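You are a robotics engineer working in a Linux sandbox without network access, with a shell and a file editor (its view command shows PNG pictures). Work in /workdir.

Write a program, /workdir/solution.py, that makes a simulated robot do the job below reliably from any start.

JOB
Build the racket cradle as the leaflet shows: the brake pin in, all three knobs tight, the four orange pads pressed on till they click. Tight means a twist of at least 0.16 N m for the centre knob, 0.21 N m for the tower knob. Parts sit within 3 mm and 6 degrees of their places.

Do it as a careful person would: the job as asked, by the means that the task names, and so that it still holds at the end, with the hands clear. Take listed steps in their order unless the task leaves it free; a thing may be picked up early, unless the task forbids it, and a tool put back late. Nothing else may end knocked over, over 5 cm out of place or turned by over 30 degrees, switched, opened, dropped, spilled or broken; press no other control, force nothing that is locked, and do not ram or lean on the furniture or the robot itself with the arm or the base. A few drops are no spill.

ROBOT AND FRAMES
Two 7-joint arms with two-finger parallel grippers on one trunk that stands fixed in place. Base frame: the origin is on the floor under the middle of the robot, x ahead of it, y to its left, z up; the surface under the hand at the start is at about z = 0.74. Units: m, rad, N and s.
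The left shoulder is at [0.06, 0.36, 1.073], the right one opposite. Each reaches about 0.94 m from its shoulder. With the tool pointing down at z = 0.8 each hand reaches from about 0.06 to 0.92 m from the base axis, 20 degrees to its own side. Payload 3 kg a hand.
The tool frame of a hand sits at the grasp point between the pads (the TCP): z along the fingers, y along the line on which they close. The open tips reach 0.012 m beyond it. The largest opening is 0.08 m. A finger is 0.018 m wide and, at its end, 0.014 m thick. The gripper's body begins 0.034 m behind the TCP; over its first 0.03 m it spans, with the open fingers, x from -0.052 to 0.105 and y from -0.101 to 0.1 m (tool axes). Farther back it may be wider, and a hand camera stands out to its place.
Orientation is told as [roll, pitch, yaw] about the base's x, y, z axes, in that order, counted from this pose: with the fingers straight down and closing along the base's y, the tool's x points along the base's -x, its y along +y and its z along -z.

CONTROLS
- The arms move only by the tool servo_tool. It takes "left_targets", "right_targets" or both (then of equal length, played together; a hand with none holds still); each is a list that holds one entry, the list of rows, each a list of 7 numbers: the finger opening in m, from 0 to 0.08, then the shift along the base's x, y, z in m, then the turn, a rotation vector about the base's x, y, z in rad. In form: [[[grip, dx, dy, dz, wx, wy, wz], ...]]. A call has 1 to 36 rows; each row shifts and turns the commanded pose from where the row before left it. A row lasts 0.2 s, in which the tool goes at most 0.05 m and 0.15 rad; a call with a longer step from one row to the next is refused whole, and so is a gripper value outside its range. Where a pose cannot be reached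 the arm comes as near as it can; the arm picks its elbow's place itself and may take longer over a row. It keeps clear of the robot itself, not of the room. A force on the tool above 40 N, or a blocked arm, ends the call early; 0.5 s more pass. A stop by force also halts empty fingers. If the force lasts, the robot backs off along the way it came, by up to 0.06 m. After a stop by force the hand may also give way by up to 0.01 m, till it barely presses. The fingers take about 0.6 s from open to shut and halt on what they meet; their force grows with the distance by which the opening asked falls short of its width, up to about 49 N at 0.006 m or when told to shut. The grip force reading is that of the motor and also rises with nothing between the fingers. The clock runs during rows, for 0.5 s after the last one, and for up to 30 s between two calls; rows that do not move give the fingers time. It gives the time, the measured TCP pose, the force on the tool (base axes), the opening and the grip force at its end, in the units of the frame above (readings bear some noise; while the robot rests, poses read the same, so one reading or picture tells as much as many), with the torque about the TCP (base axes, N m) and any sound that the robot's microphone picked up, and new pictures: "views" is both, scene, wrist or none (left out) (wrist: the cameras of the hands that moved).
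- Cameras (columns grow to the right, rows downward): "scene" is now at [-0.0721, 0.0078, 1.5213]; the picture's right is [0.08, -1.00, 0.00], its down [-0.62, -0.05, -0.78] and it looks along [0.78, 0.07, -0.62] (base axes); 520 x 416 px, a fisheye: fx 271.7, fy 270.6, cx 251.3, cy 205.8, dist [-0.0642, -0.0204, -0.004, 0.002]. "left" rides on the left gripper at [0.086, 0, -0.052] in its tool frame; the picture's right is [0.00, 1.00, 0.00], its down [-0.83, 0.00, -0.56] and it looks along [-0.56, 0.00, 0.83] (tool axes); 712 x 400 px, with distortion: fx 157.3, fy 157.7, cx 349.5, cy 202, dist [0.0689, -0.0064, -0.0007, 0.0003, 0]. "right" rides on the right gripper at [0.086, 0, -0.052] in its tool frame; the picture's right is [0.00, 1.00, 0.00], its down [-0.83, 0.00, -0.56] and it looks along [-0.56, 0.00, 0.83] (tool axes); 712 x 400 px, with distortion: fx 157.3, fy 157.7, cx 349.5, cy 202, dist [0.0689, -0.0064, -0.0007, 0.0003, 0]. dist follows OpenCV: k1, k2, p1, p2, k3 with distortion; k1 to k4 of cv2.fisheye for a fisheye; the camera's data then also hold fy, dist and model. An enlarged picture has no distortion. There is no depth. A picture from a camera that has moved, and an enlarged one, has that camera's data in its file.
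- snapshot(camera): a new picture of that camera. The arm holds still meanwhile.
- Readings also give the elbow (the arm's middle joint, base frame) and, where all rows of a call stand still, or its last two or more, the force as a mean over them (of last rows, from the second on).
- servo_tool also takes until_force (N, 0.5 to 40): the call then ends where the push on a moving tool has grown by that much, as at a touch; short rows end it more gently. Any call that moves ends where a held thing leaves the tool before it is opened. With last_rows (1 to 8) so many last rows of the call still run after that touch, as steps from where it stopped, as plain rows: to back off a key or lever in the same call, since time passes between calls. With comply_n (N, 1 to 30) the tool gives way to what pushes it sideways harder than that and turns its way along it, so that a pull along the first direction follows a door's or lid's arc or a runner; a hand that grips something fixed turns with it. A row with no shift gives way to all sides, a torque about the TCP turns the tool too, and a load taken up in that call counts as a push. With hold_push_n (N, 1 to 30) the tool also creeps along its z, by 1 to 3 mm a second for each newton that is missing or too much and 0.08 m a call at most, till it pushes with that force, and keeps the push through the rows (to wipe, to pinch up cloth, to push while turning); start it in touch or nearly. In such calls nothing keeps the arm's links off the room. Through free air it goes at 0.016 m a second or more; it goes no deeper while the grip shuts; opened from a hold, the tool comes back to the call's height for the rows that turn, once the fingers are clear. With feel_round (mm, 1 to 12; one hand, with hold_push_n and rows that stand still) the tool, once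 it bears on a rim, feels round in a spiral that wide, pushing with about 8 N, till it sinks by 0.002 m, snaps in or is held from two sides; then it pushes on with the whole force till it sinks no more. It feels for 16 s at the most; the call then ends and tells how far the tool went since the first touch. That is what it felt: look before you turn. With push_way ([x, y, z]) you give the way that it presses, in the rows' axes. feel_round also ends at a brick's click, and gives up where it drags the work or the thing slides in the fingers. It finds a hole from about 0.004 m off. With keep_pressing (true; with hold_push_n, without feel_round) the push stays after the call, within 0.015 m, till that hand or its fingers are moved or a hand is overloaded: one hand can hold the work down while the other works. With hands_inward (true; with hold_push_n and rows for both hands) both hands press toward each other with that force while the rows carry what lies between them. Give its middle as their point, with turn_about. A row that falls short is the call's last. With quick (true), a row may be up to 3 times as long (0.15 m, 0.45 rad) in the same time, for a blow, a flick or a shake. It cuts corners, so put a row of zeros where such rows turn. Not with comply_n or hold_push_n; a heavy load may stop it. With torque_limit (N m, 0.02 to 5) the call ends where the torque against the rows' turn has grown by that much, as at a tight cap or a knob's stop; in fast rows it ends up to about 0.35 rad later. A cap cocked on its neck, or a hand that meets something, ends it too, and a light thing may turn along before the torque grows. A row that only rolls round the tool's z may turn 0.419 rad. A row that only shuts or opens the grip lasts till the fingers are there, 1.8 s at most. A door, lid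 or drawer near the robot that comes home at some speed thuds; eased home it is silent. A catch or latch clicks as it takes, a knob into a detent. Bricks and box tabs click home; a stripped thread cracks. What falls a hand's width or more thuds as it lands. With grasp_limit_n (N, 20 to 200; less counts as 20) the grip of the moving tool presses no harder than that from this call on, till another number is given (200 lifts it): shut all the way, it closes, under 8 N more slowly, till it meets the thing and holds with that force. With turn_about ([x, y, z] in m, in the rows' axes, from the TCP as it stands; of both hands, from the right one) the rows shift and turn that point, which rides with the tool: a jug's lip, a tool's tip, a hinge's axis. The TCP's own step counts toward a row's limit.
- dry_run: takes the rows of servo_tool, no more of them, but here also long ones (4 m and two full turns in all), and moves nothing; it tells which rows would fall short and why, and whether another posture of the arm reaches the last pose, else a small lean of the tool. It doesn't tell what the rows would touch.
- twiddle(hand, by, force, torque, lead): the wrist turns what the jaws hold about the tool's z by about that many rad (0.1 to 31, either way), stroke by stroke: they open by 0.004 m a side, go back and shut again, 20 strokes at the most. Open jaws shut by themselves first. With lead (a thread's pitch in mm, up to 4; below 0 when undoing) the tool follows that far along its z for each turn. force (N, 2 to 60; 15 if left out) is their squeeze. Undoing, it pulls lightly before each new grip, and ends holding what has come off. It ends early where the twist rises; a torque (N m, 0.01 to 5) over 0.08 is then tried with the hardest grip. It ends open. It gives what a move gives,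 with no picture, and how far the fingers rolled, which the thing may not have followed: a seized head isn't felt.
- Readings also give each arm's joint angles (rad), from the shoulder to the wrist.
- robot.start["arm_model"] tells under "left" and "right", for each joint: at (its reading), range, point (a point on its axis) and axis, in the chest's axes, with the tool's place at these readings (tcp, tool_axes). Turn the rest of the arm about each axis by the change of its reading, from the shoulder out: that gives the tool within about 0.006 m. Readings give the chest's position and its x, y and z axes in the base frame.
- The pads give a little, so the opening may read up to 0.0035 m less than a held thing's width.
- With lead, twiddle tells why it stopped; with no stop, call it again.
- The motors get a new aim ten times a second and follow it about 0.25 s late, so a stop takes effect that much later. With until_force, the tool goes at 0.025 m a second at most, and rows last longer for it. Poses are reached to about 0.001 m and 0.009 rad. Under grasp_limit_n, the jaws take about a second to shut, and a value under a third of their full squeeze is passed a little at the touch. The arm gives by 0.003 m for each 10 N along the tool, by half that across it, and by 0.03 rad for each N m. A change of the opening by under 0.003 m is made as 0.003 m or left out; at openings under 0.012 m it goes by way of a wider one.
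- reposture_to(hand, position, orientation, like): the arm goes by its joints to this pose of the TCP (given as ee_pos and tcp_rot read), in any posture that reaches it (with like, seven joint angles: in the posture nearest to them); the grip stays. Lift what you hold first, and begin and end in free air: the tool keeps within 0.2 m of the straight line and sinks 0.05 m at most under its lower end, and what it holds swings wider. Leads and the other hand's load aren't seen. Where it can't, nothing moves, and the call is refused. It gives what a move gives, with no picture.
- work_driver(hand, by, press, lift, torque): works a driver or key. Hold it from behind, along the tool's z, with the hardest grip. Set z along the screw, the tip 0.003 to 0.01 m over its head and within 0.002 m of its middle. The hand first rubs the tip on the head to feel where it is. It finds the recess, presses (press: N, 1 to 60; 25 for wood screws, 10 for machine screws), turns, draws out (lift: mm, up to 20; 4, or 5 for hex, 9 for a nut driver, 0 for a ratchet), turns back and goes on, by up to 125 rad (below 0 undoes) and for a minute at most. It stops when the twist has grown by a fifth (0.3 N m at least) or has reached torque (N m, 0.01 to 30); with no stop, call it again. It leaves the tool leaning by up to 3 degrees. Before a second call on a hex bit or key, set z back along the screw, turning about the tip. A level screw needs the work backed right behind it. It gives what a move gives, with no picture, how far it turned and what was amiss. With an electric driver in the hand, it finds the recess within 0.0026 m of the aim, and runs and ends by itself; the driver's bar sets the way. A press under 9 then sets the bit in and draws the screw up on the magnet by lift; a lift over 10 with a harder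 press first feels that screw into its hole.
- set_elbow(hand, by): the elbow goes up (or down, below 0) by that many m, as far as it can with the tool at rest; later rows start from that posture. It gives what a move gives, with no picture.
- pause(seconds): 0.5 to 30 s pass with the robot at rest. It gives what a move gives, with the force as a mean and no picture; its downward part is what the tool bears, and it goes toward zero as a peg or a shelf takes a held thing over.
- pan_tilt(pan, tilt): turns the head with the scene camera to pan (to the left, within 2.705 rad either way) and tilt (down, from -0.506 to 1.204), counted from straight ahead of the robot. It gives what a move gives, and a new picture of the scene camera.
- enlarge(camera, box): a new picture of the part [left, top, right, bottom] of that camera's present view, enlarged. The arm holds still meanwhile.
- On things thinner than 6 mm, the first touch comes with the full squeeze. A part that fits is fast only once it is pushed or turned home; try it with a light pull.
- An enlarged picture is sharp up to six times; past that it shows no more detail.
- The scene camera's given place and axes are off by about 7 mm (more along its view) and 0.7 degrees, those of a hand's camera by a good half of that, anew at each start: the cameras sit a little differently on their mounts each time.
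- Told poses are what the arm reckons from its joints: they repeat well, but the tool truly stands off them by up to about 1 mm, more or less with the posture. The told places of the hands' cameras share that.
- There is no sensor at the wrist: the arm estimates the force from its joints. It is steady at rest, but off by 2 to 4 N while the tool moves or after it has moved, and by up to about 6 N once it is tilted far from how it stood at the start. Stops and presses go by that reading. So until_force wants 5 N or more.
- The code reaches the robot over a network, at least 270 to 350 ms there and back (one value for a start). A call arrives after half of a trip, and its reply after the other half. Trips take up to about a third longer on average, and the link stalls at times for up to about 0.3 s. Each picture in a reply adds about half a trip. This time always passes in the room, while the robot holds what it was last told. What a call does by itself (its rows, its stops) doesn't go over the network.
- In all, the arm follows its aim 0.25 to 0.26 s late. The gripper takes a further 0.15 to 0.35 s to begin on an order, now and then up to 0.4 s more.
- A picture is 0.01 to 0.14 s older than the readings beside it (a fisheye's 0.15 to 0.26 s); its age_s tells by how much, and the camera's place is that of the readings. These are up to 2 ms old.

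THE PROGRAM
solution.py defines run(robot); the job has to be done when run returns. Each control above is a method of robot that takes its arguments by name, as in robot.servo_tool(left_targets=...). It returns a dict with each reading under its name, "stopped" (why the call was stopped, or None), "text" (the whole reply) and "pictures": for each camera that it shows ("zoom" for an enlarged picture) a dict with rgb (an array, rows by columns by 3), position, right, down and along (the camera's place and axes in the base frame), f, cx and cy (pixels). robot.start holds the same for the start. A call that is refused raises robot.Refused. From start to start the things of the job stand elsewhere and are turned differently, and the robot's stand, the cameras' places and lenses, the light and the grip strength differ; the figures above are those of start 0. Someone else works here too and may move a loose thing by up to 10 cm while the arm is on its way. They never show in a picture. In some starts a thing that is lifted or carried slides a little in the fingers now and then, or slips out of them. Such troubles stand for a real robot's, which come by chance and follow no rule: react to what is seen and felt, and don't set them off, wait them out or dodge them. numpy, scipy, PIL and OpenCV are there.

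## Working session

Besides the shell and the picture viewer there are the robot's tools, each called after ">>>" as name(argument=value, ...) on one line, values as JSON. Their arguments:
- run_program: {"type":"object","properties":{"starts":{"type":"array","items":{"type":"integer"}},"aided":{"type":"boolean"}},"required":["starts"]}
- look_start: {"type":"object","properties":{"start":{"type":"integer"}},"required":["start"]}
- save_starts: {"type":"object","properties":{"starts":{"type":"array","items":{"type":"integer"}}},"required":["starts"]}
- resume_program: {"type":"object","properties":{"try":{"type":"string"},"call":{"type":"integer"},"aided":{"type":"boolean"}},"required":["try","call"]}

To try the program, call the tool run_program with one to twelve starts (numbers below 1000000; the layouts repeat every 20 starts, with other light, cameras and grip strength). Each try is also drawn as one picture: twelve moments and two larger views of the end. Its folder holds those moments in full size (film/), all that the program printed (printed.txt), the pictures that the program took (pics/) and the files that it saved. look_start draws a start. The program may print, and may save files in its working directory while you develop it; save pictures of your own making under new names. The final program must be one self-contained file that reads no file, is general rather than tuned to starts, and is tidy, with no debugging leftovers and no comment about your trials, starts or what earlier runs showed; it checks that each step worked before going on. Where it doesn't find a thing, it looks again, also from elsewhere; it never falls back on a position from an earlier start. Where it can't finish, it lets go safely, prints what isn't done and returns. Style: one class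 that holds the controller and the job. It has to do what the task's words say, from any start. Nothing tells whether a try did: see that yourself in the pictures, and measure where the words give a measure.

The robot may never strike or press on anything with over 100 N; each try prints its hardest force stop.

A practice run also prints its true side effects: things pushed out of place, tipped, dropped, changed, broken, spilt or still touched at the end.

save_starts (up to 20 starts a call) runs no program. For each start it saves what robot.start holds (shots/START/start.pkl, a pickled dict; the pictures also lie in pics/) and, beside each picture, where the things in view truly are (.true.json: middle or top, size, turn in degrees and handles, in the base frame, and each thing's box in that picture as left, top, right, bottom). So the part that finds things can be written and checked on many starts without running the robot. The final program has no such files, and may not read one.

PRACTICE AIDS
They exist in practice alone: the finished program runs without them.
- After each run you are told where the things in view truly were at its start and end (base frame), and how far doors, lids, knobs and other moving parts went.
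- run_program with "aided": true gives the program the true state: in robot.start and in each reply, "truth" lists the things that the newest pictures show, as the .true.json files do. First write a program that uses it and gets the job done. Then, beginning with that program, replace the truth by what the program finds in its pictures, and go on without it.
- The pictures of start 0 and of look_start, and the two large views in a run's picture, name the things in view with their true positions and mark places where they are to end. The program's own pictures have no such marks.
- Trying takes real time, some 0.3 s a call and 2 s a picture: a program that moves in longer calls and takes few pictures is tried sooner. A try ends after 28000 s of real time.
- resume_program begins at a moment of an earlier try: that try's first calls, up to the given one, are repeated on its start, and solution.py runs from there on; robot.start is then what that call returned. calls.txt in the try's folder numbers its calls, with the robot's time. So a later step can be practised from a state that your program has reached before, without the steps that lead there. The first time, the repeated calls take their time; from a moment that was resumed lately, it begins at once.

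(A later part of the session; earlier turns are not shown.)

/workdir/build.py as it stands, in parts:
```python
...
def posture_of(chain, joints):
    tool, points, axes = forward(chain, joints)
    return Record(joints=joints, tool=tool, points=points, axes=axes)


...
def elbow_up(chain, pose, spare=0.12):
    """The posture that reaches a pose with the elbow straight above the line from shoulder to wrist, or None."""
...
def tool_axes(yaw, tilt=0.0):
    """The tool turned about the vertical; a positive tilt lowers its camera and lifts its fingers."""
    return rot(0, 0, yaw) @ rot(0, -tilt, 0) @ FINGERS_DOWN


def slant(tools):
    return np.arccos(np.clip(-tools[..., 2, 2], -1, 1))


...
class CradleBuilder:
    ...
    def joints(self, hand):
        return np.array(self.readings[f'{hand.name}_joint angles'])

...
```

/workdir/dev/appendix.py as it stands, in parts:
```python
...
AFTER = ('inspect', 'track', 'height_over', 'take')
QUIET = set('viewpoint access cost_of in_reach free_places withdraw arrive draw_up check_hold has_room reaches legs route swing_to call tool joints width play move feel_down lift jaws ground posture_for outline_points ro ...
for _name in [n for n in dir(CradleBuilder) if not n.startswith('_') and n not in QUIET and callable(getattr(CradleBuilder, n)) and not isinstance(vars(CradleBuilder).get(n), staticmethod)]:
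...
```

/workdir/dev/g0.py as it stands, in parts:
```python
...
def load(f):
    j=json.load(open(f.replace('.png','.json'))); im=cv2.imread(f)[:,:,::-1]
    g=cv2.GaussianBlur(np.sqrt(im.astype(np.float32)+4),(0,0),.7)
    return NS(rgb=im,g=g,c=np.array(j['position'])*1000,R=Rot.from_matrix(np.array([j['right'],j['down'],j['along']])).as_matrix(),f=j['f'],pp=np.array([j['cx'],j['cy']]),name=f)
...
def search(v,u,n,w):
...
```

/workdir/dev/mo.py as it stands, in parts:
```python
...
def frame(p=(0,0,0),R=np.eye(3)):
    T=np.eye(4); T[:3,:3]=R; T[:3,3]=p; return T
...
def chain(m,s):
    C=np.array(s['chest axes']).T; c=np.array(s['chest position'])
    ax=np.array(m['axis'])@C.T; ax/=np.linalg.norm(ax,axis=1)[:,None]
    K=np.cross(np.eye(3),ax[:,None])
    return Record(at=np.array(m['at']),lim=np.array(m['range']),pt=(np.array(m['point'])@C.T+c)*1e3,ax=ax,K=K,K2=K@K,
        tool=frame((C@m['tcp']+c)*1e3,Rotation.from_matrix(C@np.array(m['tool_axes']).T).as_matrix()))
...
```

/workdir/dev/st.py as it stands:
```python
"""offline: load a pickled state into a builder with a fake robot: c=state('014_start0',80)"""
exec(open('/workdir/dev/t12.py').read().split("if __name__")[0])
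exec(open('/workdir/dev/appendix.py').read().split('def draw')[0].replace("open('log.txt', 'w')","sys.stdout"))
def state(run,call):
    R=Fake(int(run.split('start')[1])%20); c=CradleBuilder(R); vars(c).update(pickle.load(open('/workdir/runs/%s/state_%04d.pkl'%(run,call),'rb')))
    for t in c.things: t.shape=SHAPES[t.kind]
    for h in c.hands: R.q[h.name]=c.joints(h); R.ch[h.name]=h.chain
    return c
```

```bash
cd /workdir; sed -i "s/QUIET = set('viewpoint /QUIET = set('plan viewpoint /" dev/appendix.py; awk '/> drag bar/,0' runs/025_start13/log.txt | grep -v "> plan\|< plan\|end \|notice\|> search" | sed 's/^ *//; s/ q3.*ey-\?[0-9]*//' | cut -c1-210 | head -90
```

```text
> drag bar(897.0 110.5 740.2 | yaw 86.8 lean 0.1) s0.64 plan[left c2.02 take(905.6 259.7 810.3 | yaw -3.2 slant 22.9) w29 o43 early0.0 seat(842.0 110.4 740.2 | yaw 101.1 lean 0.1)]
> grip bar(897.0 110.5 740.2 | yaw 86.8 lean 0.1) s0.64 plan[left c2.02 take(905.6 259.7 810.3 | yaw -3.2 slant 22.9) w29 o43 early0.0 seat(842.0 110.4 740.2 | yaw 101.1 lean 0.1)]
> park right
#117 t246 servo_t r 22  (299.3 -579.9 1118.9 | yaw -0.3 slant 0.5) w55.6 F[-2, 0, 1] Tz-0.05  
#118 t249 servo_t l 14  (905.2 259.6 864.3 | yaw -3.3 slant 22.8) w43.0 F[1, -2, -1] Tz0.25  
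#119 picture 40 fetch/rearrange/drag/grip
#120 t253 servo_t l 9 {'until_force': 7.0} (908.6 261.3 820.9 | yaw -3.2 slant 22.9) w43.0 F[-1, -2, 0] Tz0.24  
#121 t255 servo_t l 5 {'until_force': 7.0} (909.1 260.8 810.0 | yaw -3.2 slant 22.9) w43.0 F[-2, -2, -2] Tz0.32  
#122 t257 servo_t l 1 {'grasp_limit_n': 200} (909.2 259.9 810.8 | yaw -3.4 slant 23.1) w29.0 F[-2, -1, 1] Tz0.10  
#123 t262 servo_t l 24 {'until_force': 20} (817.8 257.5 810.5 | yaw 11.2 slant 23.2) w29.0 F[1, -2, -5] Tz0.31  
> let_go left
#124 t264 servo_t l 1  (817.8 257.6 811.7 | yaw 11.1 slant 23.2) w43.0 F[1, -3, -2] Tz0.23  
#125 t266 servo_t l 4  (817.2 257.7 855.5 | yaw 11.1 slant 23.2) w43.0 F[0, -1, -2] Tz0.32  
< let_go bar(845.9 110.7 740.0 | yaw 101.2 lean 0.0) s0.64 
< rearrange  cpu 1.4
> inspect left bar(845.9 110.7 740.0 | yaw 101.2 lean 0.0) s0.64
#126 t267 servo_t l 1  (817.3 257.9 861.9 | yaw 11.1 slant 23.2) w43.0 F[0, -2, -1] Tz0.21  
#127 t271 repostu l 0  (780.0 120.8 1000.6 | yaw -150.0 slant 17.4) w43.0 F[0, -1, -1] Tz0.04  
#128 picture 41 fetch/inspect
TRUE bar (844, 111, 790) y-79 t0
#129 t274 servo_t l 4  (788.1 66.4 1000.9 | yaw 180.0 slant 17.0) w43.0 F[0, -2, 0] Tz0.25  
#130 picture 42 fetch/inspect
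< inspect bar(844.5 110.5 740.1 | yaw 101.0 lean 0.2) s0.68 bar(844.5 110.5 740.1 | yaw 101.0 lean 0.2) s0.68 cpu 1.5
> take bar(844.5 110.5 740.1 | yaw 101.0 lean 0.2) s0.68 plan[left c2.66 take(844.5 110.5 754.1 | yaw 101.0 slant 31.5) w45 o59 early0.0 seat(706.0 61.0 789.0 | yaw -107.9 lean 0.0)]
> grip bar(844.5 110.5 740.1 | yaw 101.0 lean 0.2) s0.68 plan[left c2.66 take(844.5 110.5 754.1 | yaw 101.0 slant 31.5) w45 o59 early0.0 seat(706.0 61.0 789.0 | yaw -107.9 lean 0.0)]
#131 t282 repostu l 0  (844.4 110.9 808.2 | yaw 100.8 slant 31.4) w43.0 F[-1, -2, -1] Tz0.22  
#132 t284 servo_t l 1  (844.5 110.9 808.4 | yaw 100.9 slant 31.4) w59.0 F[-1, -2, -1] Tz0.21  
#133 picture 43 fetch/take/grip
#134 t287 servo_t l 9 {'until_force': 7.0} (844.8 109.9 765.0 | yaw 100.9 slant 31.4) w59.0 F[-1, -2, -2] Tz0.11  
#135 t289 servo_t l 5 {'until_force': 7.0} (845.1 109.6 756.2 | yaw 101.2 slant 31.8) w58.9 F[-4, -1, 3] Tz0.19  
#136 t291 servo_t l 1 {'grasp_limit_n': 200} (844.8 109.6 756.1 | yaw 101.1 slant 31.9) w44.8 F[-1, -2, 2] Tz0.20  
> gauge_grasp left
> measure_grasp left
#137 picture 44 fetch/take/gauge_grasp/measure_grasp
< measure_grasp  (845.4 110.0 740.9 | yaw 101.0 lean 0.4) in tool [-8.26 -0.68 12.82] [  0.4 -31.8   0.1] 
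< gauge_grasp  bias [ 0.77 -0.   -0.25] in tool [-9.03 -0.68 13.07] 
#138 t293 servo_t l 5 {'until_force': 14} (844.3 110.2 769.1 | yaw 101.2 slant 31.8) w44.8 F[-1, -2, -8] Tz0.06  
< take  bar(844.7 109.9 740.1 | yaw 101.1 lean 0.0) s0.68 
< fetch plan[left c2.66 take(844.5 110.5 754.1 | yaw 101.0 slant 31.5) w45 o59 early0.0 seat(706.0 61.0 789.0 | yaw -107.9 lean 0.0)] cpu 4.4
> insert left base(706.0 61.0 740.0 | yaw -107.9 lean 0.0) s0.69 (0.0 0.0 49.0 | yaw -0.0 lean 0.0)
> aim_at left base(706.0 61.0 740.0 | yaw -107.9 lean 0.0) s0.69 [706.0, 61.0, 819.0] (706.8 61.6 859.9 | yaw -107.9 slant 31.8)
#139 t295 servo_t l 5  (844.3 109.9 875.6 | yaw 101.2 slant 31.8) w44.8 F[-2, -2, -8] Tz0.14  
#140 reposture_to REFUSED it found no way there; nothing moved
! RuntimeError the left arm finds no way
! RuntimeError the left arm finds no way
> recover
#141 t298 servo_t l 4  (844.0 109.1 797.3 | yaw 101.0 slant 31.8) w44.8 F[-1, -3, -6] Tz0.01  
> set_down left (844.5 109.9 740.1 | yaw 101.0 lean 0.2)
#142 t300 servo_t l 7 {'until_force': 7.0} (843.9 109.1 763.5 | yaw 101.0 slant 31.7) w44.8 F[-2, -2, -7] Tz0.25  
#143 t302 servo_t l 6 {'until_force': 6} (844.6 108.6 756.4 | yaw 101.0 slant 31.8) w44.8 F[-2, -2, -5] Tz0.18  
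> let_go left
#144 t303 servo_t l 1  (845.0 108.2 756.5 | yaw 100.9 slant 31.9) w58.9 F[-1, -3, 0] Tz0.04  
#145 t305 servo_t l 4  (844.5 108.8 800.1 | yaw 101.1 slant 31.8) w58.9 F[-1, -1, -1] Tz0.18  
< let_go bar(844.9 109.5 740.5 | yaw 101.0 lean 0.5) s0.68 
> clear_site
> fetch bar base(706.0 61.0 740.0 | yaw -107.9 lean 0.0) s0.69 (0.0 0.0 49.0 | yaw 0.0 lean 0.0)
> inspect left bar(844.9 109.5 740.5 | yaw 101.0 lean 0.5) s0.68
#146 t308 servo_t l 5  (786.9 166.8 1000.5 | yaw 101.4 slant 17.3) w58.9 F[-2, -1, -1] Tz0.18  
#147 picture 45 fetch/inspect
TRUE bar (845, 110, 790) y-79 t0
#148 t316 repostu l 0  (832.2 150.6 1001.3 | yaw 149.9 slant 17.3) w58.9 F[-2, -2, 0] Tz0.06  
#149 picture 46 fetch/inspect
< inspect bar(845.2 109.5 740.4 | yaw 100.9 lean 0.3) s0.62 bar(845.2 109.5 740.4 | yaw 100.9 lean 0.3) s0.62 cpu 1.6
> take bar(845.2 109.5 740.4 | yaw 100.9 lean 0.3) s0.62 plan[left c2.67 take(845.2 109.5 754.1 | yaw 100.9 slant 31.5) w45 o59 early0.0 seat(706.0 61.0 789.0 | yaw -107.9 lean 0.0)]
> grip bar(845.2 109.5 740.4 | yaw 100.9 lean 0.3) s0.62 plan[left c2.67 take(845.2 109.5 754.1 | yaw 100.9 slant 31.5) w45 o59 early0.0 seat(706.0 61.0 789.0 | yaw -107.9 lean 0.0)]
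#150 t326 repostu l 0  (845.5 109.2 808.9 | yaw 100.9 slant 31.7) w58.9 F[-1, -1, -1] Tz0.12  
#151 picture 47 fetch/take/grip
#152 t330 servo_t l 9 {'until_force': 7.0} (845.4 109.5 764.3 | yaw 100.9 slant 31.7) w58.9 F[-1, -2, -1] Tz0.18  
#153 t331 servo_t l 5 {'until_force': 7.0} (845.7 109.1 756.4 | yaw 100.8 slant 31.2) w58.7 F[-4, -2, 2] Tz0.26  
#154 t333 servo_t l 1 {'grasp_limit_n': 200} (845.6 109.0 756.3 | yaw 101.0 slant 31.2) w44.8 F[0, -2, 1] Tz0.14  
> gauge_grasp left
> measure_grasp left
#155 picture 48 fetch/take/gauge_grasp/measure_grasp
< measure_grasp  (846.4 108.8 740.7 | yaw 101.0 lean 0.4) in tool [-7.82 -0.75 13.52] [  0.3 -31.2   0.1] 
< gauge_grasp  bias [ 0.34 -0.   -0.11] in tool [-8.17 -0.75 13.63] 
#156 t336 servo_t l 5 {'until_force': 14} (845.0 109.2 768.8 | yaw 100.9 slant 31.2) w44.8 F[-2, -2, -7] Tz0.27  
< take  bar(845.6 109.1 740.4 | yaw 101.0 lean 0.1) s0.62 
< fetch plan[left c2.67 take(845.2 109.5 754.1 | yaw 100.9 slant 31.5) w45 o59 early0.0 seat(706.0 61.0 789.0 | yaw -107.9 lean 0.0)] cpu 1.9
> insert left base(706.0 61.0 740.0 | yaw -107.9 lean 0.0) s0.69 (0.0 0.0 49.0 | yaw -0.0 lean 0.0)
> aim_at left base(706.0 61.0 740.0 | yaw -107.9 lean 0.0) s0.69 [706.0, 61.0, 819.0] (706.6 60.7 859.9 | yaw -107.9 slant 31.2)
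#157 t339 servo_t l 7  (845.2 108.8 920.4 | yaw 100.9 slant 31.2) w44.8 F[0, -2, -7] Tz-0.01  
#158 reposture_to REFUSED it found no way there; nothing moved
! RuntimeError the left arm finds no way
! RuntimeError the left arm finds no way
> recover
#159 t341 servo_t l 5  (846.0 109.7 799.3 | yaw 101.1 slant 31.1) w44.8 F[-1, -2, -6] Tz0.17  
> set_down left (845.6 109.1 740.4 | yaw 100.9 lean 0.3)
#160 t344 servo_t l 8 {'until_force': 7.0} (844.7 108.4 763.6 | yaw 101.2 slant 31.1) w44.8 F[-2, -1, -8] Tz0.15  
#161 t346 servo_t l 6 {'until_force': 6} (844.9 109.6 756.1 | yaw 100.6 slant 31.1) w44.8 F[-1, -2, -4] Tz0.09  
> let_go left
```

```bash
cd /workdir; sed -n '139,141p;157,158p' runs/025_start13/calls.txt | cut -c1-400; awk '/> drag bar/,0' runs/025_start13/log.txt | grep -n "REFUSED\|fingers met\|TOUCH\|> take\|> aim_at" | sed 's/  */ /g' | cut -c1-230; grep -h "REFUSED" runs/02[35]_start*/log.txt | sed 's/.*REFUSED//' | sort | uniq -c; grep -c repostu runs/025*/log.txt
```

```text
139 295.4 s servo_tool
140 297.6 s servo_tool
141 299.9 s servo_tool
157 341.1 s servo_tool
158 343.5 s servo_tool
30: > take bar(844.5 110.5 740.1 | yaw 101.0 lean 0.2) s0.68 plan[left c2.66 take(844.5 110.5 754.1 | yaw 101.0 slant 31.5) w45 o59 early0.0 seat(706.0 61.0 789.0 | yaw -107.9 lean 0.0)]
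47: > aim_at left base(706.0 61.0 740.0 | yaw -107.9 lean 0.0) s0.69 [706.0, 61.0, 819.0] (706.8 61.6 859.9 | yaw -107.9 slant 31.8)
49: #140 reposture_to REFUSED it found no way there; nothing moved
102: > take bar(845.2 109.5 740.4 | yaw 100.9 lean 0.3) s0.62 plan[left c2.67 take(845.2 109.5 754.1 | yaw 100.9 slant 31.5) w45 o59 early0.0 seat(706.0 61.0 789.0 | yaw -107.9 lean 0.0)]
118: > aim_at left base(706.0 61.0 740.0 | yaw -107.9 lean 0.0) s0.69 [706.0, 61.0, 819.0] (706.6 60.7 859.9 | yaw -107.9 slant 31.2)
120: #158 reposture_to REFUSED it found no way there; nothing moved
172: > take bar(845.9 109.3 740.4 | yaw 100.8 lean 0.1) s0.70 plan[left c2.70 take(845.9 109.3 753.6 | yaw 100.8 slant 31.5) w45 o59 early0.5 seat(706.0 61.0 789.0 | yaw -107.9 lean 0.0)]
179: ! RuntimeError the fingers met something on their way to the bar
180: ! RuntimeError the fingers met something on their way to the bar
181: ! RuntimeError the fingers met something on their way to the bar
223: > take bar(845.9 109.3 740.6 | yaw 100.8 lean 0.2) s0.63 plan[left c2.71 take(845.9 109.3 753.6 | yaw 100.8 slant 31.5) w45 o59 early0.7 seat(706.0 61.0 789.0 | yaw -107.9 lean 0.0)]
240: > aim_at left base(706.0 61.0 740.0 | yaw -107.9 lean 0.0) s0.69 [706.0, 61.0, 819.0] (706.6 61.1 859.4 | yaw -108.0 slant 31.6)
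242: #185 reposture_to REFUSED it found no way there; nothing moved
295: > take bar(846.0 108.9 740.3 | yaw 100.8 lean 0.1) s0.62 plan[left c2.69 take(846.0 108.9 753.6 | yaw 100.8 slant 31.5) w45 o59 early0.3 seat(706.0 61.0 789.0 | yaw -107.9 lean 0.0)]
302: ! RuntimeError the fingers met something on their way to the bar
303: ! RuntimeError the fingers met something on their way to the bar
304: ! RuntimeError the fingers met something on their way to the bar
346: > take bar(846.1 108.9 740.5 | yaw 100.8 lean 0.2) s0.64 plan[left c2.71 take(846.1 108.9 753.6 | yaw 100.8 slant 31.5) w45 o59 early0.6 seat(706.0 61.0 789.0 | yaw -107.9 lean 0.0)]
363: > aim_at left base(706.0 61.0 740.0 | yaw -107.9 lean 0.0) s0.69 [706.0, 61.0, 819.0] (706.8 60.9 859.5 | yaw -108.4 slant 31.8)
365: #212 reposture_to REFUSED it found no way there; nothing moved
417: > take bar(847.1 109.2 740.8 | yaw 100.7 lean 0.3) s0.70 plan[left c2.73 take(847.1 109.2 753.6 | yaw 100.7 slant 31.5) w45 o59 early0.9 seat(706.0 61.0 789.0 | yaw -107.9 lean 0.0)]
424: ! RuntimeError the fingers met something on their way to the bar
425: ! RuntimeError the fingers met something on their way to the bar
426: ! RuntimeError the fingers met something on their way to the bar
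468: > take bar(847.1 109.2 741.1 | yaw 100.7 lean 0.4) s0.60 plan[left c2.99 take(847.1 109.2 755.1 | yaw 100.7 slant 40.1) w45 o59 early0.0 seat(706.0 61.0 789.0 | yaw -107.9 lean 0.0)]
484: > aim_at left base(706.0 61.0 740.0 | yaw -107.9 lean 0.0) s0.69 [706.0, 61.0, 819.0] (706.4 61.0 859.1 | yaw -108.0 slant 40.0)
486: #239 reposture_to REFUSED it found no way there; nothing moved
493: #242 t564 servo_t l 6 {'until_force': 6} (847.2 107.9 756.4 | yaw 100.7 slant 39.8) w44.8 F[-3, -2, -6] Tz0.20 q3 0.03 ey294 stopped in row 6 (left hand): TOUCH 
     13  it found no way there; nothing moved
runs/025_start13/log.txt:37
runs/025_start14/log.txt:60
runs/025_start16/log.txt:46
runs/025_start9/log.txt:29
```

```bash
cd /workdir; cat dev/sim.py
```

```text
"""offline planning simulation: sim.py layouts seeds [v] ; vision is stubbed, motion follows the IK"""
exec(open('/workdir/dev/st.py').read())
import collections, traceback
RNG=np.random.default_rng(0)
def slide(*a,**k): pass
def refine(views,thing,doubt,*a,**k): pass
def agreement(*a): return .8
def shown_share(*a): return .5
def detect(*a,**k): return []
def find_hole_end(*a): pass
def edge_support(*a): return 1,1
def rate(views,thing,things): thing.score=.8; return .8
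def settle(views,thing,things,doubt=3):
    thing.true=getattr(thing,'true',thing.pose)
    thing.pose=shifted(turned(thing.true,RNG.normal(0,.004,3),centre(thing)),RNG.normal(0,.6,3)); thing.score=.8; return .8
class Robot(Fake):
    want=0; w={'left':80,'right':80}
    def servo_tool(s,**a):
        h='left' if 'left_targets' in a else 'right'; r=Fake.servo_tool(s,**a)
        r[h+'_gripper_width']=max(r[h+'_gripper_width'],s.want/1e3)
        if a.get('until_force',0)>20: r['heard']='snap'
        return r
    def twiddle(s,hand,**a): return dict(s.reply(hand),text='torque asked for')
class Sim(CradleBuilder):
    verbose=False
    def note(s,*a):
        s.notes.append(' '.join(short(x) for x in a))
        if s.verbose: print('   ',s.notes[-1])
    def picture(s,hand,*a):
        s.pics+=1; return Record(screens=[None],pose=s.tool(hand)@hand.camera,f=500)
    def notice(s,*a):
        for t in s.loose(): t.score=.8
        if s.dropped: s.things.append(s.dropped); s.dropped=None
    def gauge_grasp(s,hand): pass
    def measure_grasp(s,hand):
        hand.grasp=shifted(hand.grasp,RNG.normal(0,.3,3)*(1,0,1))
        if s.step==s.drop_step and hand.held.kind!='bar':
            s.drop_step=None; p=hand.held; hand.held=None; s.robot.want=0
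            a,b=p.pose[:3,3],s.tool(hand)[:3,3]; s.lost_at=a+RNG.uniform(0,1)*(b-a)
            s.dropped=s.scatter(p,s.lost_at,120,True); s.note('DROP',p); raise RuntimeError('dev slip')
    def height_over(s,part,*a):
        part.pose=part.carrier.pose@part.seat; CradleBuilder.height_over(s,part,*a); part.pose=part.carrier.pose@part.seat; return 0.0
    def scatter(s,p,at,far,tumble):
        others=s.without(p); H=height_map(others); F=height_map([t for t in others if t.kind in TRAYS])
        for _ in range(500):
            d=RNG.normal(size=2); spot=at[:2]+unit(d)*far*np.sqrt(RNG.uniform())
            rests=[r for r,_ in p.shape.rests if p.kind!='pin' or abs(r[2,2])<.01]
            axes=rot(0,0,RNG.uniform(0,6.28))@rests[RNG.integers(len(rests))] if tumble else rot(0,0,RNG.uniform(-.5,.5))@p.pose[:3,:3]
            T=resting(p.shape,axes,spot,others); pts=apply(T,p.shape.skin)
            if overlap(widened(H,2),pts)<.5 and (pts[:,:2]>s.bounds[0]).all() and (pts[:,:2]<s.bounds[1]).all():
                p.pose=p.true=T; break
        p.score=.8; return p
    def grip(s,part,plan,*a,**k):
        s.robot.want=plan.grip.width
        if s.verbose: s.note('take',part,plan)
        return CradleBuilder.grip(s,part,plan,*a,**k)
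    def let_go(s,hand,*a):
        s.robot.want=0; p=CradleBuilder.let_go(s,hand,*a)
        if apply(p.pose,p.shape.corners)[:,2].min()<TABLE+20 and p.kind!='pin':
            ups=np.vstack([r[2]@likenesses(p.kind)[:,:3,:3] for r,_ in p.shape.rests]); up=ups[(ups@p.pose[2,:3]).argmax()]
            p.pose=resting(p.shape,rot(*swing(p.pose[:3,:3]@up,UP))@p.pose[:3,:3],centre(p),s.without(p))
        p.true=p.pose; return p
    def put_down(s,part,plan,*a,**k):
        s.note('put',part,plan.hand,plan.seat); s.puts+=1; return CradleBuilder.put_down(s,part,plan,*a,**k)
    def drag(s,part,plan):
        s.note('drag',part,plan); s.puts+=100; return CradleBuilder.drag(s,part,plan)
    def inspect(s,hand,part):
        if s.step==s.move_step:
            s.move_step=None; s.scatter(part,centre(part),100,False); s.note('MOVE',part)
        return CradleBuilder.inspect(s,hand,part)
    def mount(s,kind,*a):
        s.step+=1
        if s.verbose: print('step',s.step,kind)
        return CradleBuilder.mount(s,kind,*a)
    def survey(s): pass
def make(layout,seed):
    global RNG; RNG=np.random.default_rng(seed*100+layout)
    f=sorted(glob.glob('/workdir/runs/02[34]_start%d/state_*.pkl'%layout))[0]
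    R=Robot(layout); c=Sim(R); vars(c).update(pickle.load(open(f,'rb')))
    for t in c.things: t.shape=SHAPES[t.kind]
    for h in c.hands: R.q[h.name]=c.joints(h); R.ch[h.name]=h.chain; c.readings.update(R.reply(h.name))
    fresh=Sim(R)
    for h,g in zip(c.hands,fresh.hands): h.home=g.home; [setattr(h,k,v) for k,v in vars(g).items() if not hasattr(h,k)]
    c.bounds[1,1]=np.clip(c.bounds[0,1]+1330,c.bounds[1,1]-30,c.bounds[1,1]+120)
    if layout==17 and c.of('leaflet')[0].pose[0,3]<500: c.of('leaflet')[0].pose=frame((700,-100,740))
    c.cradle=[c.base]; c.notes=[]; c.pics=c.puts=0; c.step=-1; c.dropped=None
    c.move_step=RNG.integers(16) if seed else None; c.drop_step=RNG.integers(16) if seed%2==0 and seed else None
    c.missing=[k for k in PARTS for _ in range(SHAPES[k].count-len(c.of(k)))]
    for k in c.missing: c.things.append(c.scatter(thing_of(k,np.eye(4)),centre(c.of(TRAYS[k not in TIPPING])[0]),130,False))
    return c
def one(a):
    global print
    import builtins
    c=make(*a); t=time.process_time(); out=[]
    print=lambda *x: (out.append(' '.join(map(str,x))),Sim.verbose and builtins.print(*x))
    try: c.build()
    except Exception: out.append(traceback.format_exc()[-600:])
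    print=builtins.print
    ok=out[-1]=='The cradle is built.'; cnt=collections.Counter(o.replace('; trying again','').split('. Not done')[0] for o in out if 'dev slip' not in o and o!='The cradle is built.')
    return ok,'%d/%d %s cpu%.0f calls%s puts%d %s %s %s'%(*a,'ok' if ok else 'FAIL@%d'%c.step,time.process_time()-t,c.robot.n,c.puts,c.missing or '',dict(cnt) or '','' if ok else [n for n in c.notes if n[:4] in('MOVE','DROP')])
if __name__=='__main__':
    rng=lambda s:[i for a in s.split(',') for i in (range(int(a.split('-')[0]),int(a.split('-')[-1])+1))]
    jobs=[tuple(map(int,a.split('/'))) for a in sys.argv[1].split(',')] if '/' in sys.argv[1] else [(l,s) for s in rng(sys.argv[2]) for l in rng(sys.argv[1])]; Sim.verbose='v' in sys.argv[3:]
    import multiprocessing as mp
    res=[]
    for ok,line in (map(one,jobs) if len(jobs)==1 else mp.Pool(2).imap(one,jobs)):
        res.append(ok)
        if not('q' in sys.argv[3:] and ok and '{' not in line): print(line[:420],flush=True)
    print(sum(res),'of',len(res))
```

```bash
cd /workdir; cat > /tmp/tl.py <<'E'
import re,glob
for f in sorted(glob.glob('/workdir/runs/02[35]_start*/log.txt')):
    L=open(f).read().split('\n')
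    for i,l in enumerate(L):
        m=re.match(r'\s*> take (\w+ ?\w*)\((\S+) (\S+) (\S+) .*take\((\S+) (\S+) (\S+) \| yaw (\S+) slant (\S+)\)',l)
        if m and float(m.group(9))>15:
            S=[]
            for k in L[i+1:i+25]:
                if 'grasp_limit' in k or '!' in k: break
                if 'until_force' in k: S.append(k)
            if S:
                n=re.search(r'\((\S+) (\S+) (\S+) \| yaw \S+ slant (\S+)\) w\S+ F(\[.*?\])',S[-1])
                print(f.split('/')[-2],m.group(1),'z',m.group(4),'goal',m.group(7),'slant',m.group(9),'got',n.group(3),n.group(5),'TOUCH' in S[-1])
E
python /tmp/tl.py; grep -B3 -h "REFUSED" runs/023*/log.txt | sed 's/^ *//' | cut -c1-170 | head -24
```

```text
023_start0 arm z 747.6 goal 761.6 slant 31.5 got 763.3 [1, -1, 3] True
023_start0 pad z 751.3 goal 753.8 slant 22.9 got 754.9 [0, 1, 3] False
023_start5 arm z 739.1 goal 753.6 slant 31.5 got 755.8 [-2, 0, 5] False
023_start5 arm z 750.7 goal 765.4 slant 23.0 got 765.9 [0, 1, 0] False
023_start5 support z 747.5 goal 789.6 slant 40.1 got 789.5 [1, 1, 2] False
023_start7 pad z 751.4 goal 753.9 slant 47.0 got 755.2 [2, -2, 1] False
025_start13 bar z 740.1 goal 754.1 slant 31.5 got 756.2 [-4, -1, 3] False
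025_start13 bar z 740.4 goal 754.1 slant 31.5 got 756.4 [-4, -2, 2] False
025_start13 bar z 740.4 goal 753.6 slant 31.5 got 756.1 [-1, -2, 3] False
025_start13 bar z 740.6 goal 753.6 slant 31.5 got 756.0 [-4, -2, 5] False
025_start13 bar z 740.3 goal 753.6 slant 31.5 got 756.1 [-2, -2, 2] False
025_start13 bar z 740.5 goal 753.6 slant 31.5 got 756.0 [-3, -2, 3] False
025_start13 bar z 740.8 goal 753.6 slant 31.5 got 756.3 [-4, -1, 2] False
025_start13 bar z 741.1 goal 755.1 slant 40.1 got 756.4 [-3, -2, 2] False
025_start14 bar z 740.1 goal 753.8 slant 22.9 got 754.9 [0, 0, 4] False
025_start16 pad z 748.0 goal 765.8 slant 22.9 got 765.4 [1, 1, 1] False
025_start9 pad z 748.0 goal 767.5 slant 31.5 got 768.4 [2, 1, 1] False
> flatten tower knob(329.8 270.8 879.5 | yaw 87.8 lean 0.9) s0.80
> height_over tower knob(329.8 270.8 879.5 | yaw 87.8 lean 0.9) s0.80
#760 t1872 servo_t r 1  (328.4 270.9 923.1 | yaw 135.2 slant 0.3) w46.2 F[0, -1, -2] Tz-0.12 q3 0.56 ey-167  
#761 reposture_to REFUSED it found no way there; nothing moved
--
> recover
> secure tower knob(329.8 270.8 879.5 | yaw 87.8 lean 0.9) s0.80 (160.0 0.0 84.0 | yaw 0.0 lean 0.0)
> height_over tower knob(329.8 270.8 879.5 | yaw 87.8 lean 0.9) s0.80
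#762 reposture_to REFUSED it found no way there; nothing moved
--
> recover
> secure tower knob(329.8 270.8 879.5 | yaw 87.8 lean 0.9) s0.80 (160.0 0.0 84.0 | yaw 0.0 lean 0.0)
> height_over tower knob(329.8 270.8 879.5 | yaw 87.8 lean 0.9) s0.80
#763 reposture_to REFUSED it found no way there; nothing moved
--
> recover
> secure tower knob(329.8 270.8 879.5 | yaw 87.8 lean 0.9) s0.80 (160.0 0.0 84.0 | yaw 0.0 lean 0.0)
> height_over tower knob(329.8 270.8 879.5 | yaw 87.8 lean 0.9) s0.80
#764 reposture_to REFUSED it found no way there; nothing moved
--
> recover
> secure tower knob(329.8 270.8 879.5 | yaw 87.8 lean 0.9) s0.80 (160.0 0.0 84.0 | yaw 0.0 lean 0.0)
> height_over tower knob(329.8 270.8 879.5 | yaw 87.8 lean 0.9) s0.80
#765 reposture_to REFUSED it found no way there; nothing moved
```

```bash
cd /workdir; cat dev/st.py | head -60; cat > /tmp/rp.py <<'E'
exec(open('/workdir/dev/st.py').read())
S=pickle.load(open('/workdir/runs/025_start13/state_0112.pkl','rb')); h=S['left']
def P(p,yaw,sl): return frame(p,tool_axes(np.radians(yaw),np.radians(sl)))
for sg in (1,-1):
  a=elbow_up(h.chain,P((844.3,109.9,875.6),101.2,sg*31.8)); b=elbow_up(h.chain,P((706.8,61.6,880),-107.9,sg*31.8)); c=elbow_up(h.chain,P((706.8,61.6,880),72.1,sg*31.8))
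  print(sg,[x and x.joints.round(2) for x in (a,b,c)])
  if a and b:
    T=np.array([posture_of(h.chain,q).tool for q in np.linspace(a.joints,b.joints,11)]); print(T[:,:3,3].round(),np.degrees(slant(T)).round())
print(h.chain.limits)
E
python /tmp/rp.py
```

```text
"""offline: load a pickled state into a builder with a fake robot: c=state('014_start0',80)"""
exec(open('/workdir/dev/t12.py').read().split("if __name__")[0])
exec(open('/workdir/dev/appendix.py').read().split('def draw')[0].replace("open('log.txt', 'w')","sys.stdout"))
def state(run,call):
    R=Fake(int(run.split('start')[1])%20); c=CradleBuilder(R); vars(c).update(pickle.load(open('/workdir/runs/%s/state_%04d.pkl'%(run,call),'rb')))
    for t in c.things: t.shape=SHAPES[t.kind]
    for h in c.hands: R.q[h.name]=c.joints(h); R.ch[h.name]=h.chain
    return c
1 [None, array([ 0.32,  0.74,  0.  ,  1.5 ,  0.67,  1.01, -1.96]), None]
-1 [array([0.23, 1.06, 0.  , 1.  , 0.64, 0.94, 1.64]), array([ 0.56,  0.82,  0.  ,  1.35, -0.58,  1.18, -1.04]), array([0.32, 0.74, 0.  , 1.5 , 0.67, 1.01, 1.18])]
[[844. 110. 876.]
 [825.  97. 869.]
 [806.  86. 863.]
 [788.  79. 858.]
 [772.  73. 855.]
 [757.  69. 854.]
 [743.  67. 855.]
 [731.  66. 858.]
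 [721.  65. 863.]
 [713.  63. 871.]
 [707.  62. 880.]] [32. 26. 20. 13.  7.  3.  6. 13. 19. 25. 32.]
[[-2.86234  2.86234]
 [-1.72788  1.72788]
 [-2.86234  2.86234]
 [ 0.10472  3.03687]
 [-2.86234  2.86234]
 [-0.57596  3.12414]
 [-3.64774  2.07694]]
```

```bash
cd /workdir; grep -B14 -A8 -m1 "fell short" runs/025_start9/log.txt | grep -v "plan " | sed 's/^ *//' | cut -c1-260; cat dev/stats.py; python dev/stats.py 025 | cut -c1-200
```

```text
#544 t1540 servo_t r 1  (608.5 117.9 939.8 | yaw 41.4 slant 0.9) w38.2 F[0, 1, -1] Tz0.12 q3 -0.04 ey-184  
#545 t1544 servo_t r 11  (612.8 119.7 983.0 | yaw -45.2 slant 0.2) w38.2 F[0, 0, 0] Tz0.12 q3 -0.28 ey-167  
#546 picture 119 secure/height_over
TRUE support (523, 168, 888) y89 t0; bar (517, 29, 839) y-92 t0; block (512, -119, 826) y86 t0; arm (512, -100, 879) y-92 t0; support (512, -110, 888) y-94 t0; pin (516, -25, 793) y115 t5; arm (522, 159, 879) y87 t0; block (523, 179, 826) y86 t0; knob (511, -1
> track rec arm(526.7 191.3 851.2 | yaw 86.4 lean 0.2) s0.80 2
< track True arm(523.4 190.6 851.1 | yaw 87.0 lean 0.1) s0.80 
< height_over 0.76 pad(609.4 118.8 892.7 | yaw 34.1 lean 0.8) s0.76 
> press [608.2, 119.7, 919.6] 0 27
> from_above [608.2, 119.7, 933.6] 0
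< from_above [right, (608.2 119.7 933.6 | yaw 45.0 slant 0.0)] 
#547 t1547 servo_t r 11  (608.4 119.3 945.4 | yaw 45.3 slant 0.2) w0.0 F[-1, 0, 0] Tz0.18 q3 -0.03 ey-183  
#548 t1549 servo_t r 3 {'until_force': 7.0} (608.6 119.9 935.0 | yaw 45.1 slant 0.2) w0.0 F[-1, 0, 0] Tz0.14 q3 -0.03 ey-181  
#549 t1554 servo_t r 22 {'until_force': 27} (610.5 121.4 928.6 | yaw 44.8 slant 0.7) w0.0 F[-3, -1, 25] Tz0.16 q3 -0.03 ey-181  heard: snap
#550 t1555 servo_t r 4  (608.9 119.3 952.8 | yaw 44.8 slant 0.3) w0.0 F[0, 0, -1] Tz0.09 q3 -0.02 ey-185  
! RuntimeError the right arm stopped: it fell short
! RuntimeError the right arm stopped: it fell short
> recover
> secure pad(609.4 118.8 892.7 | yaw 34.1 lean 0.8) s0.76 (-66.4 -88.5 40.6 | yaw 0.0 lean 0.0)
> height_over pad(609.4 118.8 892.7 | yaw 34.1 lean 0.8) s0.76
#551 t1558 servo_t r 11  (609.2 118.9 982.3 | yaw -45.1 slant 0.2) w0.0 F[-2, 0, -1] Tz0.14 q3 -0.31 ey-166  
#552 picture 120 secure/height_over
TRUE knob (512, -130, 882) y-143 t0; pin (516, -25, 793) y115 t4
> track rec arm(523.4 190.6 851.1 | yaw 87.0 lean 0.1) s0.80 2
"""stats.py RUNPREFIX: per start the steps that needed feel_round / presses, heights, errors"""
import sys,glob,re,collections
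for d in sorted(glob.glob('/workdir/runs/%s_start*'%sys.argv[1]),key=lambda d:int(d.split('start')[1])):
    out=[];cur=None
    for l in open(d+'/log.txt'):
        s=l.strip(); m=re.match(r'=== STEP (\d+) (.*) resume',s)
        if m: cur=[m.group(2).replace('centre ','c').replace('tower ','t')[:5]]; out.append(cur)
        if cur is None: continue
        if 'feel_round' in s:
            m=re.search(r'first touch: \[(.*?)\]',s); v=[float(x)*1000 for x in m.group(1).split(',')] if m else [0,0,0]
            cur.append('f%.1f'%((v[0]**2+v[1]**2)**.5))
        if s.startswith('> press'): cur.append('P')
        if s.startswith('> put_down'): cur.append('D')
        if s.startswith('> recover'): cur.append('R')
        if 'heard' in s: cur.append(s.split('heard: ')[1].split()[0][:2].upper())
        if s.startswith('< height_over'):
            w=s.split()[2]; cur.append('h%.1f'%float(w) if re.match(r'-?\d',w) else 'h?')
    print(d.split('/')[-1],' | '.join(' '.join(c[:12]) for c in out))
025_start9 ring D h0.3 | bar h0.2 | pin h-0.9 | cknob h6.8 h0.2 | block h-3.7 | block h-0.9 | arm h-2.3 | arm h0.1 | suppo h1.4 | suppo h1.0 | tknob f4.5 h8.8 h-0.2 | tknob f3.5 h5.7 h-0.1 | pad f1.6 
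025_start13 ring D D h-0.1 | bar R R R R R R R R R
025_start14 ring h0.5 | bar h-0.2 | pin D D h1.3 | cknob h7.7 h0.5 | block f0.6 h-0.5 | block f1.7 h-0.4 | arm f2.0 h-0.2 | arm h-0.2 | suppo f2.3 h1.5 | suppo f0.7 h1.0 | tknob f1.3 h6.7 h-1.1 | tkno
025_start16 ring h-0.1 | bar h-0.9 | pin D h0.2 | cknob h6.1 h0.1 | block f1.3 h-0.8 | block f1.4 h-0.8 | arm h-0.5 | arm f1.1 h-0.5 | suppo f1.5 h1.3 | suppo f0.7 h1.2 | tknob f0.5 h7.1 h0.3 | tknob 
```

```bash
cd /workdir; python dev/stats.py 025 | cut -c170-420; for s in 025_start9 025_start14 025_start16 023_start0 023_start2 023_start7 023_start8; do echo -n "$s: "; grep -o "STEP [0-9]* [a-z]*\|[; ]ba[rs]e\? ([0-9, -]*) y-\?[0-9]*" runs/$s/log.txt | sed 's/STEP \([0-9]*\).*/S\1/; s/; / /; s/ (/(/; s/, [0-9]*) y/)/; s/, /,/' | tr '\n' ' ' | tr -s ' ' | cut -c1-600; echo; done
```

```text
nob f3.5 h5.7 h-0.1 | pad f1.6 h0.8 P SN R h-0.4 | pad h1.7 P SN h0.8 | pad h2.6 P SN h1.4 | pad h1.8 P SN h0.1

 | tknob f1.3 h6.7 h-1.1 | tknob f0.6 h6.9 h-0.7 | pad f3.7 h1.6 P SN h0.4 | pad h2.0 P h1.9 P SN h1.0 | pad f5.3 h1.6 P SN h0.9 | pad f2.3 h2.4 P SN h1.2
| tknob f0.5 h7.1 h0.3 | tknob h5.7 h0.3 | pad h1.8 P SN h0.5 | pad h0.7 P SN h-0.5 | pad h0.8 P SN h-0.4 | pad h1.7 P SN h0.4
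025_start9: S0 S1 bar(429,1)-90 bar(518,30)-90 bar(518,30)-91 S2 S3 S4 bar(518,30)-91 S5 S6 S7 S8 S9 S10 bar(518,30)-92 S11 bar(517,31)-92 bar(518,31)-93 S12 bar(517,29)-92 S13 bar(518,29)-92 S14 bar(518,29)-93 bar(519,31)-92 S15 bar(518,31)-92 

025_start14: S0 S1 bar(839,155)-84 bar(600,128)152 bar(616,223)152 bar(614,222)152 S2 S3 bar(613,222)152 S4 S5 S6 S7 S8 S9 S10 S11 S12 S13 S14 S15 

025_start16: S0 S1 bar(787,196)-89 bar(786,196)-89 bar(582,73)-62 bar(646,141)-61 bar(646,140)-61 S2 S3 S4 S5 S6 S7 S8 S9 S10 bar(645,140)-61 S11 S12 S13 S14 S15 

023_start0: S0 S1 bar(492,226)-20 bar(435,150)-20 bar(437,152)-20 S2 S3 S4 S5 S6 S7 S8 S9 S10 bar(436,152)-20 S11 bar(437,152)-21 S12 S13 S14 S15 

023_start2: S0 S1 bar(721,91)93 bar(561,37)169 bar(549,131)169 bar(549,130)169 S2 bar(549,130)170 S3 S4 S5 S6 S7 S8 S9 S10 S11 bar(549,129)169 S12 S13 S14 S15 

023_start7: S0 S1 bar(767,94)70 bar(494,-39)112 bar(565,22)112 bar(565,23)112 S2 S3 S4 bar(565,24)112 S5 S6 bar(565,24)113 S7 bar(565,23)113 S8 S9 S10 bar(565,22)113 bar(565,22)112 S11 bar(565,21)111 bar(565,23)109 S12 bar(565,23)110 bar(565,22)110 S13 bar(565,22)111 S14 bar(566,23)111 S15 bar(565,23)111 

023_start8: S0 S1 bar(515,-72)-165 bar(463,7)-165 bar(463,7)-165 S2 bar(462,7)-164 S3 S4 bar(462,7)-165 S5 bar(461,7)-165 S6 bar(462,7)-164 S7 bar(461,7)-164 S8 S9 S10 S11 S12 bar(462,7)-165 S13 S14 bar(463,6)-162 bar(463,6)-163 S15 bar(462,7)-163 bar(462,8)-163 
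```

View /workdir/runs/025_start9/film.png

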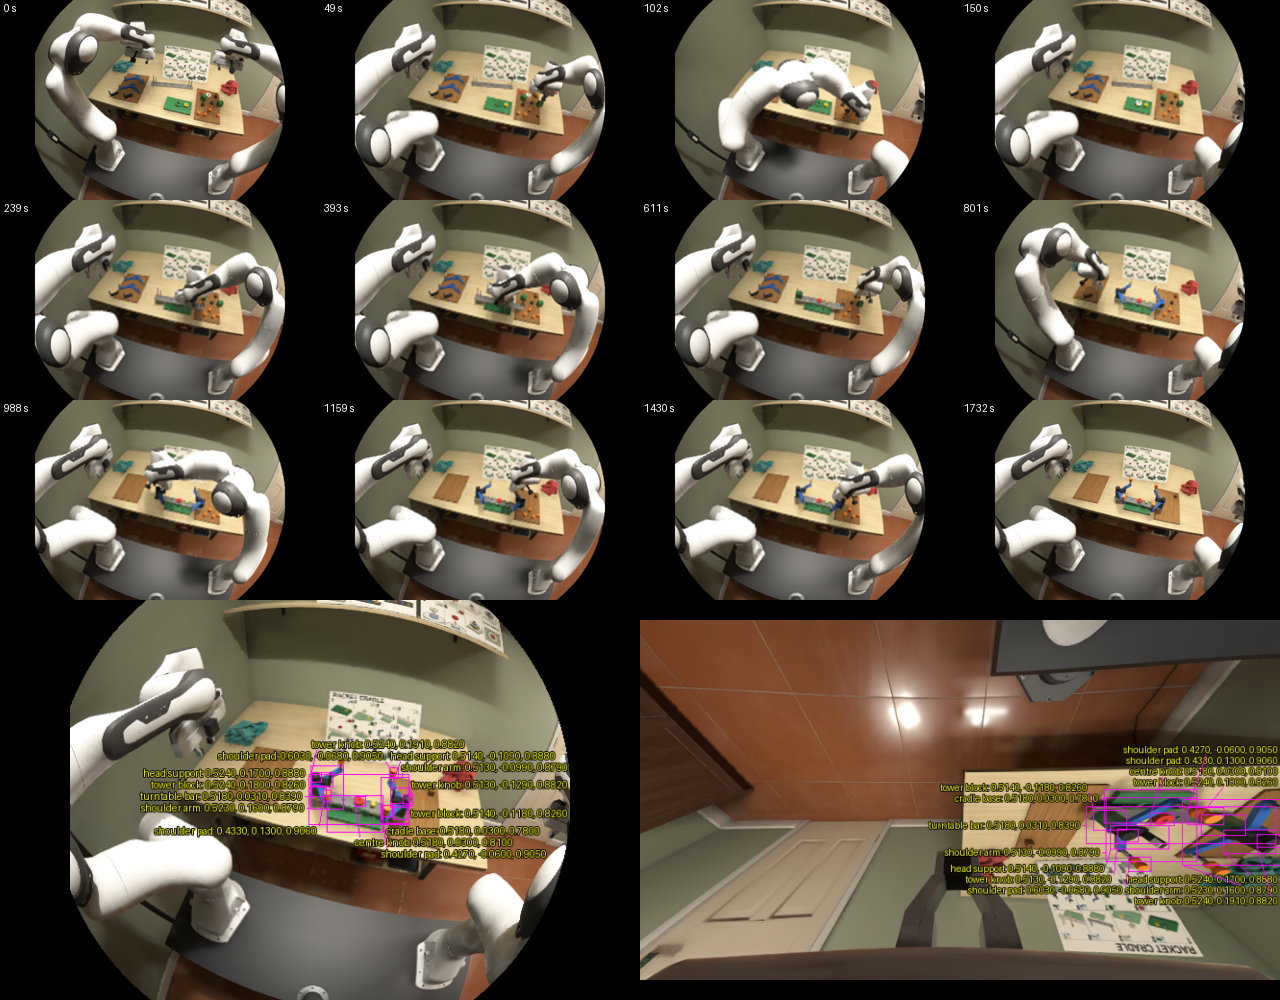

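```bash
cd /workdir; cat > /tmp/ky.py <<'E'
import pickle,sys,numpy as np
for r in sys.argv[1:]:
    S=pickle.load(open('/workdir/runs/%s/shots.pkl'%r,'rb')); last={}; out=[]
    for s in S:
        T={}
        for t in s['truth'] or []:
            if t['name'] in('centre knob','turntable bar','cradle base') and t['centre'][2]>.775: T[t['name'].split()[-1]]=t
        if 'knob' in T and T['knob']['centre'][2]<.8115:
            cur={k:round(v['yaw'],1) for k,v in T.items()}
            if any(abs(cur[k]-last.get(k,999))>.25 for k in cur): last.update(cur); out.append('%d:%s'%(s['n'],'/'.join(str(last.get(k)) for k in('base','bar','knob'))))
    print(r,' '.join(out))
print(S[-1]['truth'][0])
E
python /tmp/ky.py 025_start9 023_start7 023_start8 025_start14 025_start16; grep -h "twiddle" runs/025_start16/log.txt | sed 's/^ *//' | cut -c1-330 | sed -n '19,23p'
```

```text
025_start9 49:-90.0/-91.0/105.0 101:-90.0/-92.0/105.0 111:-90.0/-93.0/105.0 119:-90.0/-92.0/105.0 135:-90.0/-93.0/105.0 136:-90.0/-92.0/105.0
023_start7 44:-68.0/112.0/127.0 65:-68.0/113.0/127.0 79:-68.0/112.0/127.0 93:-68.0/113.0/127.0 94:-68.0/112.0/127.0 103:-68.0/111.0/127.0 104:-68.0/109.0/127.0 113:-68.0/110.0/127.0 121:-68.0/111.0/127.0 122:-68.0/110.0/127.0 130:-68.0/111.0/127.0
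023_start8 43:15.0/-164.0/118.0 50:15.0/-165.0/118.0 68:15.0/-164.0/118.0 104:15.0/-165.0/118.0 113:15.0/-164.0/118.0 128:15.0/-162.0/118.0 129:15.0/-163.0/118.0
025_start14 55:-28.0/152.0/19.0 77:-28.0/152.0/21.0
025_start16 52:-61.0/-61.0/30.0
{'name': 'cradle base', 'centre': [0.646, 0.141, 0.78], 'size': [0.2, 0.12, 0.079], 'yaw': -61.0, 'tilt': 0, 'foot_top_z': [0.74, 0.819]}
#216 t603 twiddle r 0 {'by': 2.0, 'force': 25, 'torque': 0.4, 'lead': 1.0} (646.7 141.7 817.0 | yaw -24.6 slant 0.3) w54.9 F[-1, -2, 0] Tz0.00 q3 -0.04 ey-152  fingers rolled: 2.007 | strokes: 2
#218 t615 twiddle r 0 {'by': 2.0, 'force': 25, 'torque': 0.4, 'lead': 1.0} (645.7 141.3 816.6 | yaw -24.5 slant 0.2) w57.3 F[-2, -1, 0] Tz-0.04 q3 -0.05 ey-152  fingers rolled: 2.007 | strokes: 2
#220 t634 twiddle r 0 {'by': 2.0, 'force': 25, 'torque': 0.4, 'lead': 1.0} (645.4 141.2 817.0 | yaw 81.6 slant 0.2) w55.2 F[-1, -2, 1] Tz0.17 q3 0.25 ey-177 the twist at the wrist rose to the torque asked for fingers rolled: 0.541 | strokes: 2
#419 t1043 twiddle l 0 {'by': 2.0, 'force': 25, 'torque': 0.4, 'lead': 1.0} (567.9 279.5 895.1 | yaw -114.7 slant 0.1) w47.1 F[2, 2, -2] Tz0.02 q3 0.19 ey349  fingers rolled: 2.007 | strokes: 2
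#421 t1056 twiddle l 0 {'by': 2.0, 'force': 25, 'torque': 0.4, 'lead': 1.0} (568.2 279.9 895.2 | yaw -114.6 slant 0.1) w48.3 F[1, 1, 0] Tz-0.08 q3 0.20 ey350  fingers rolled: 2.007 | strokes: 2
```

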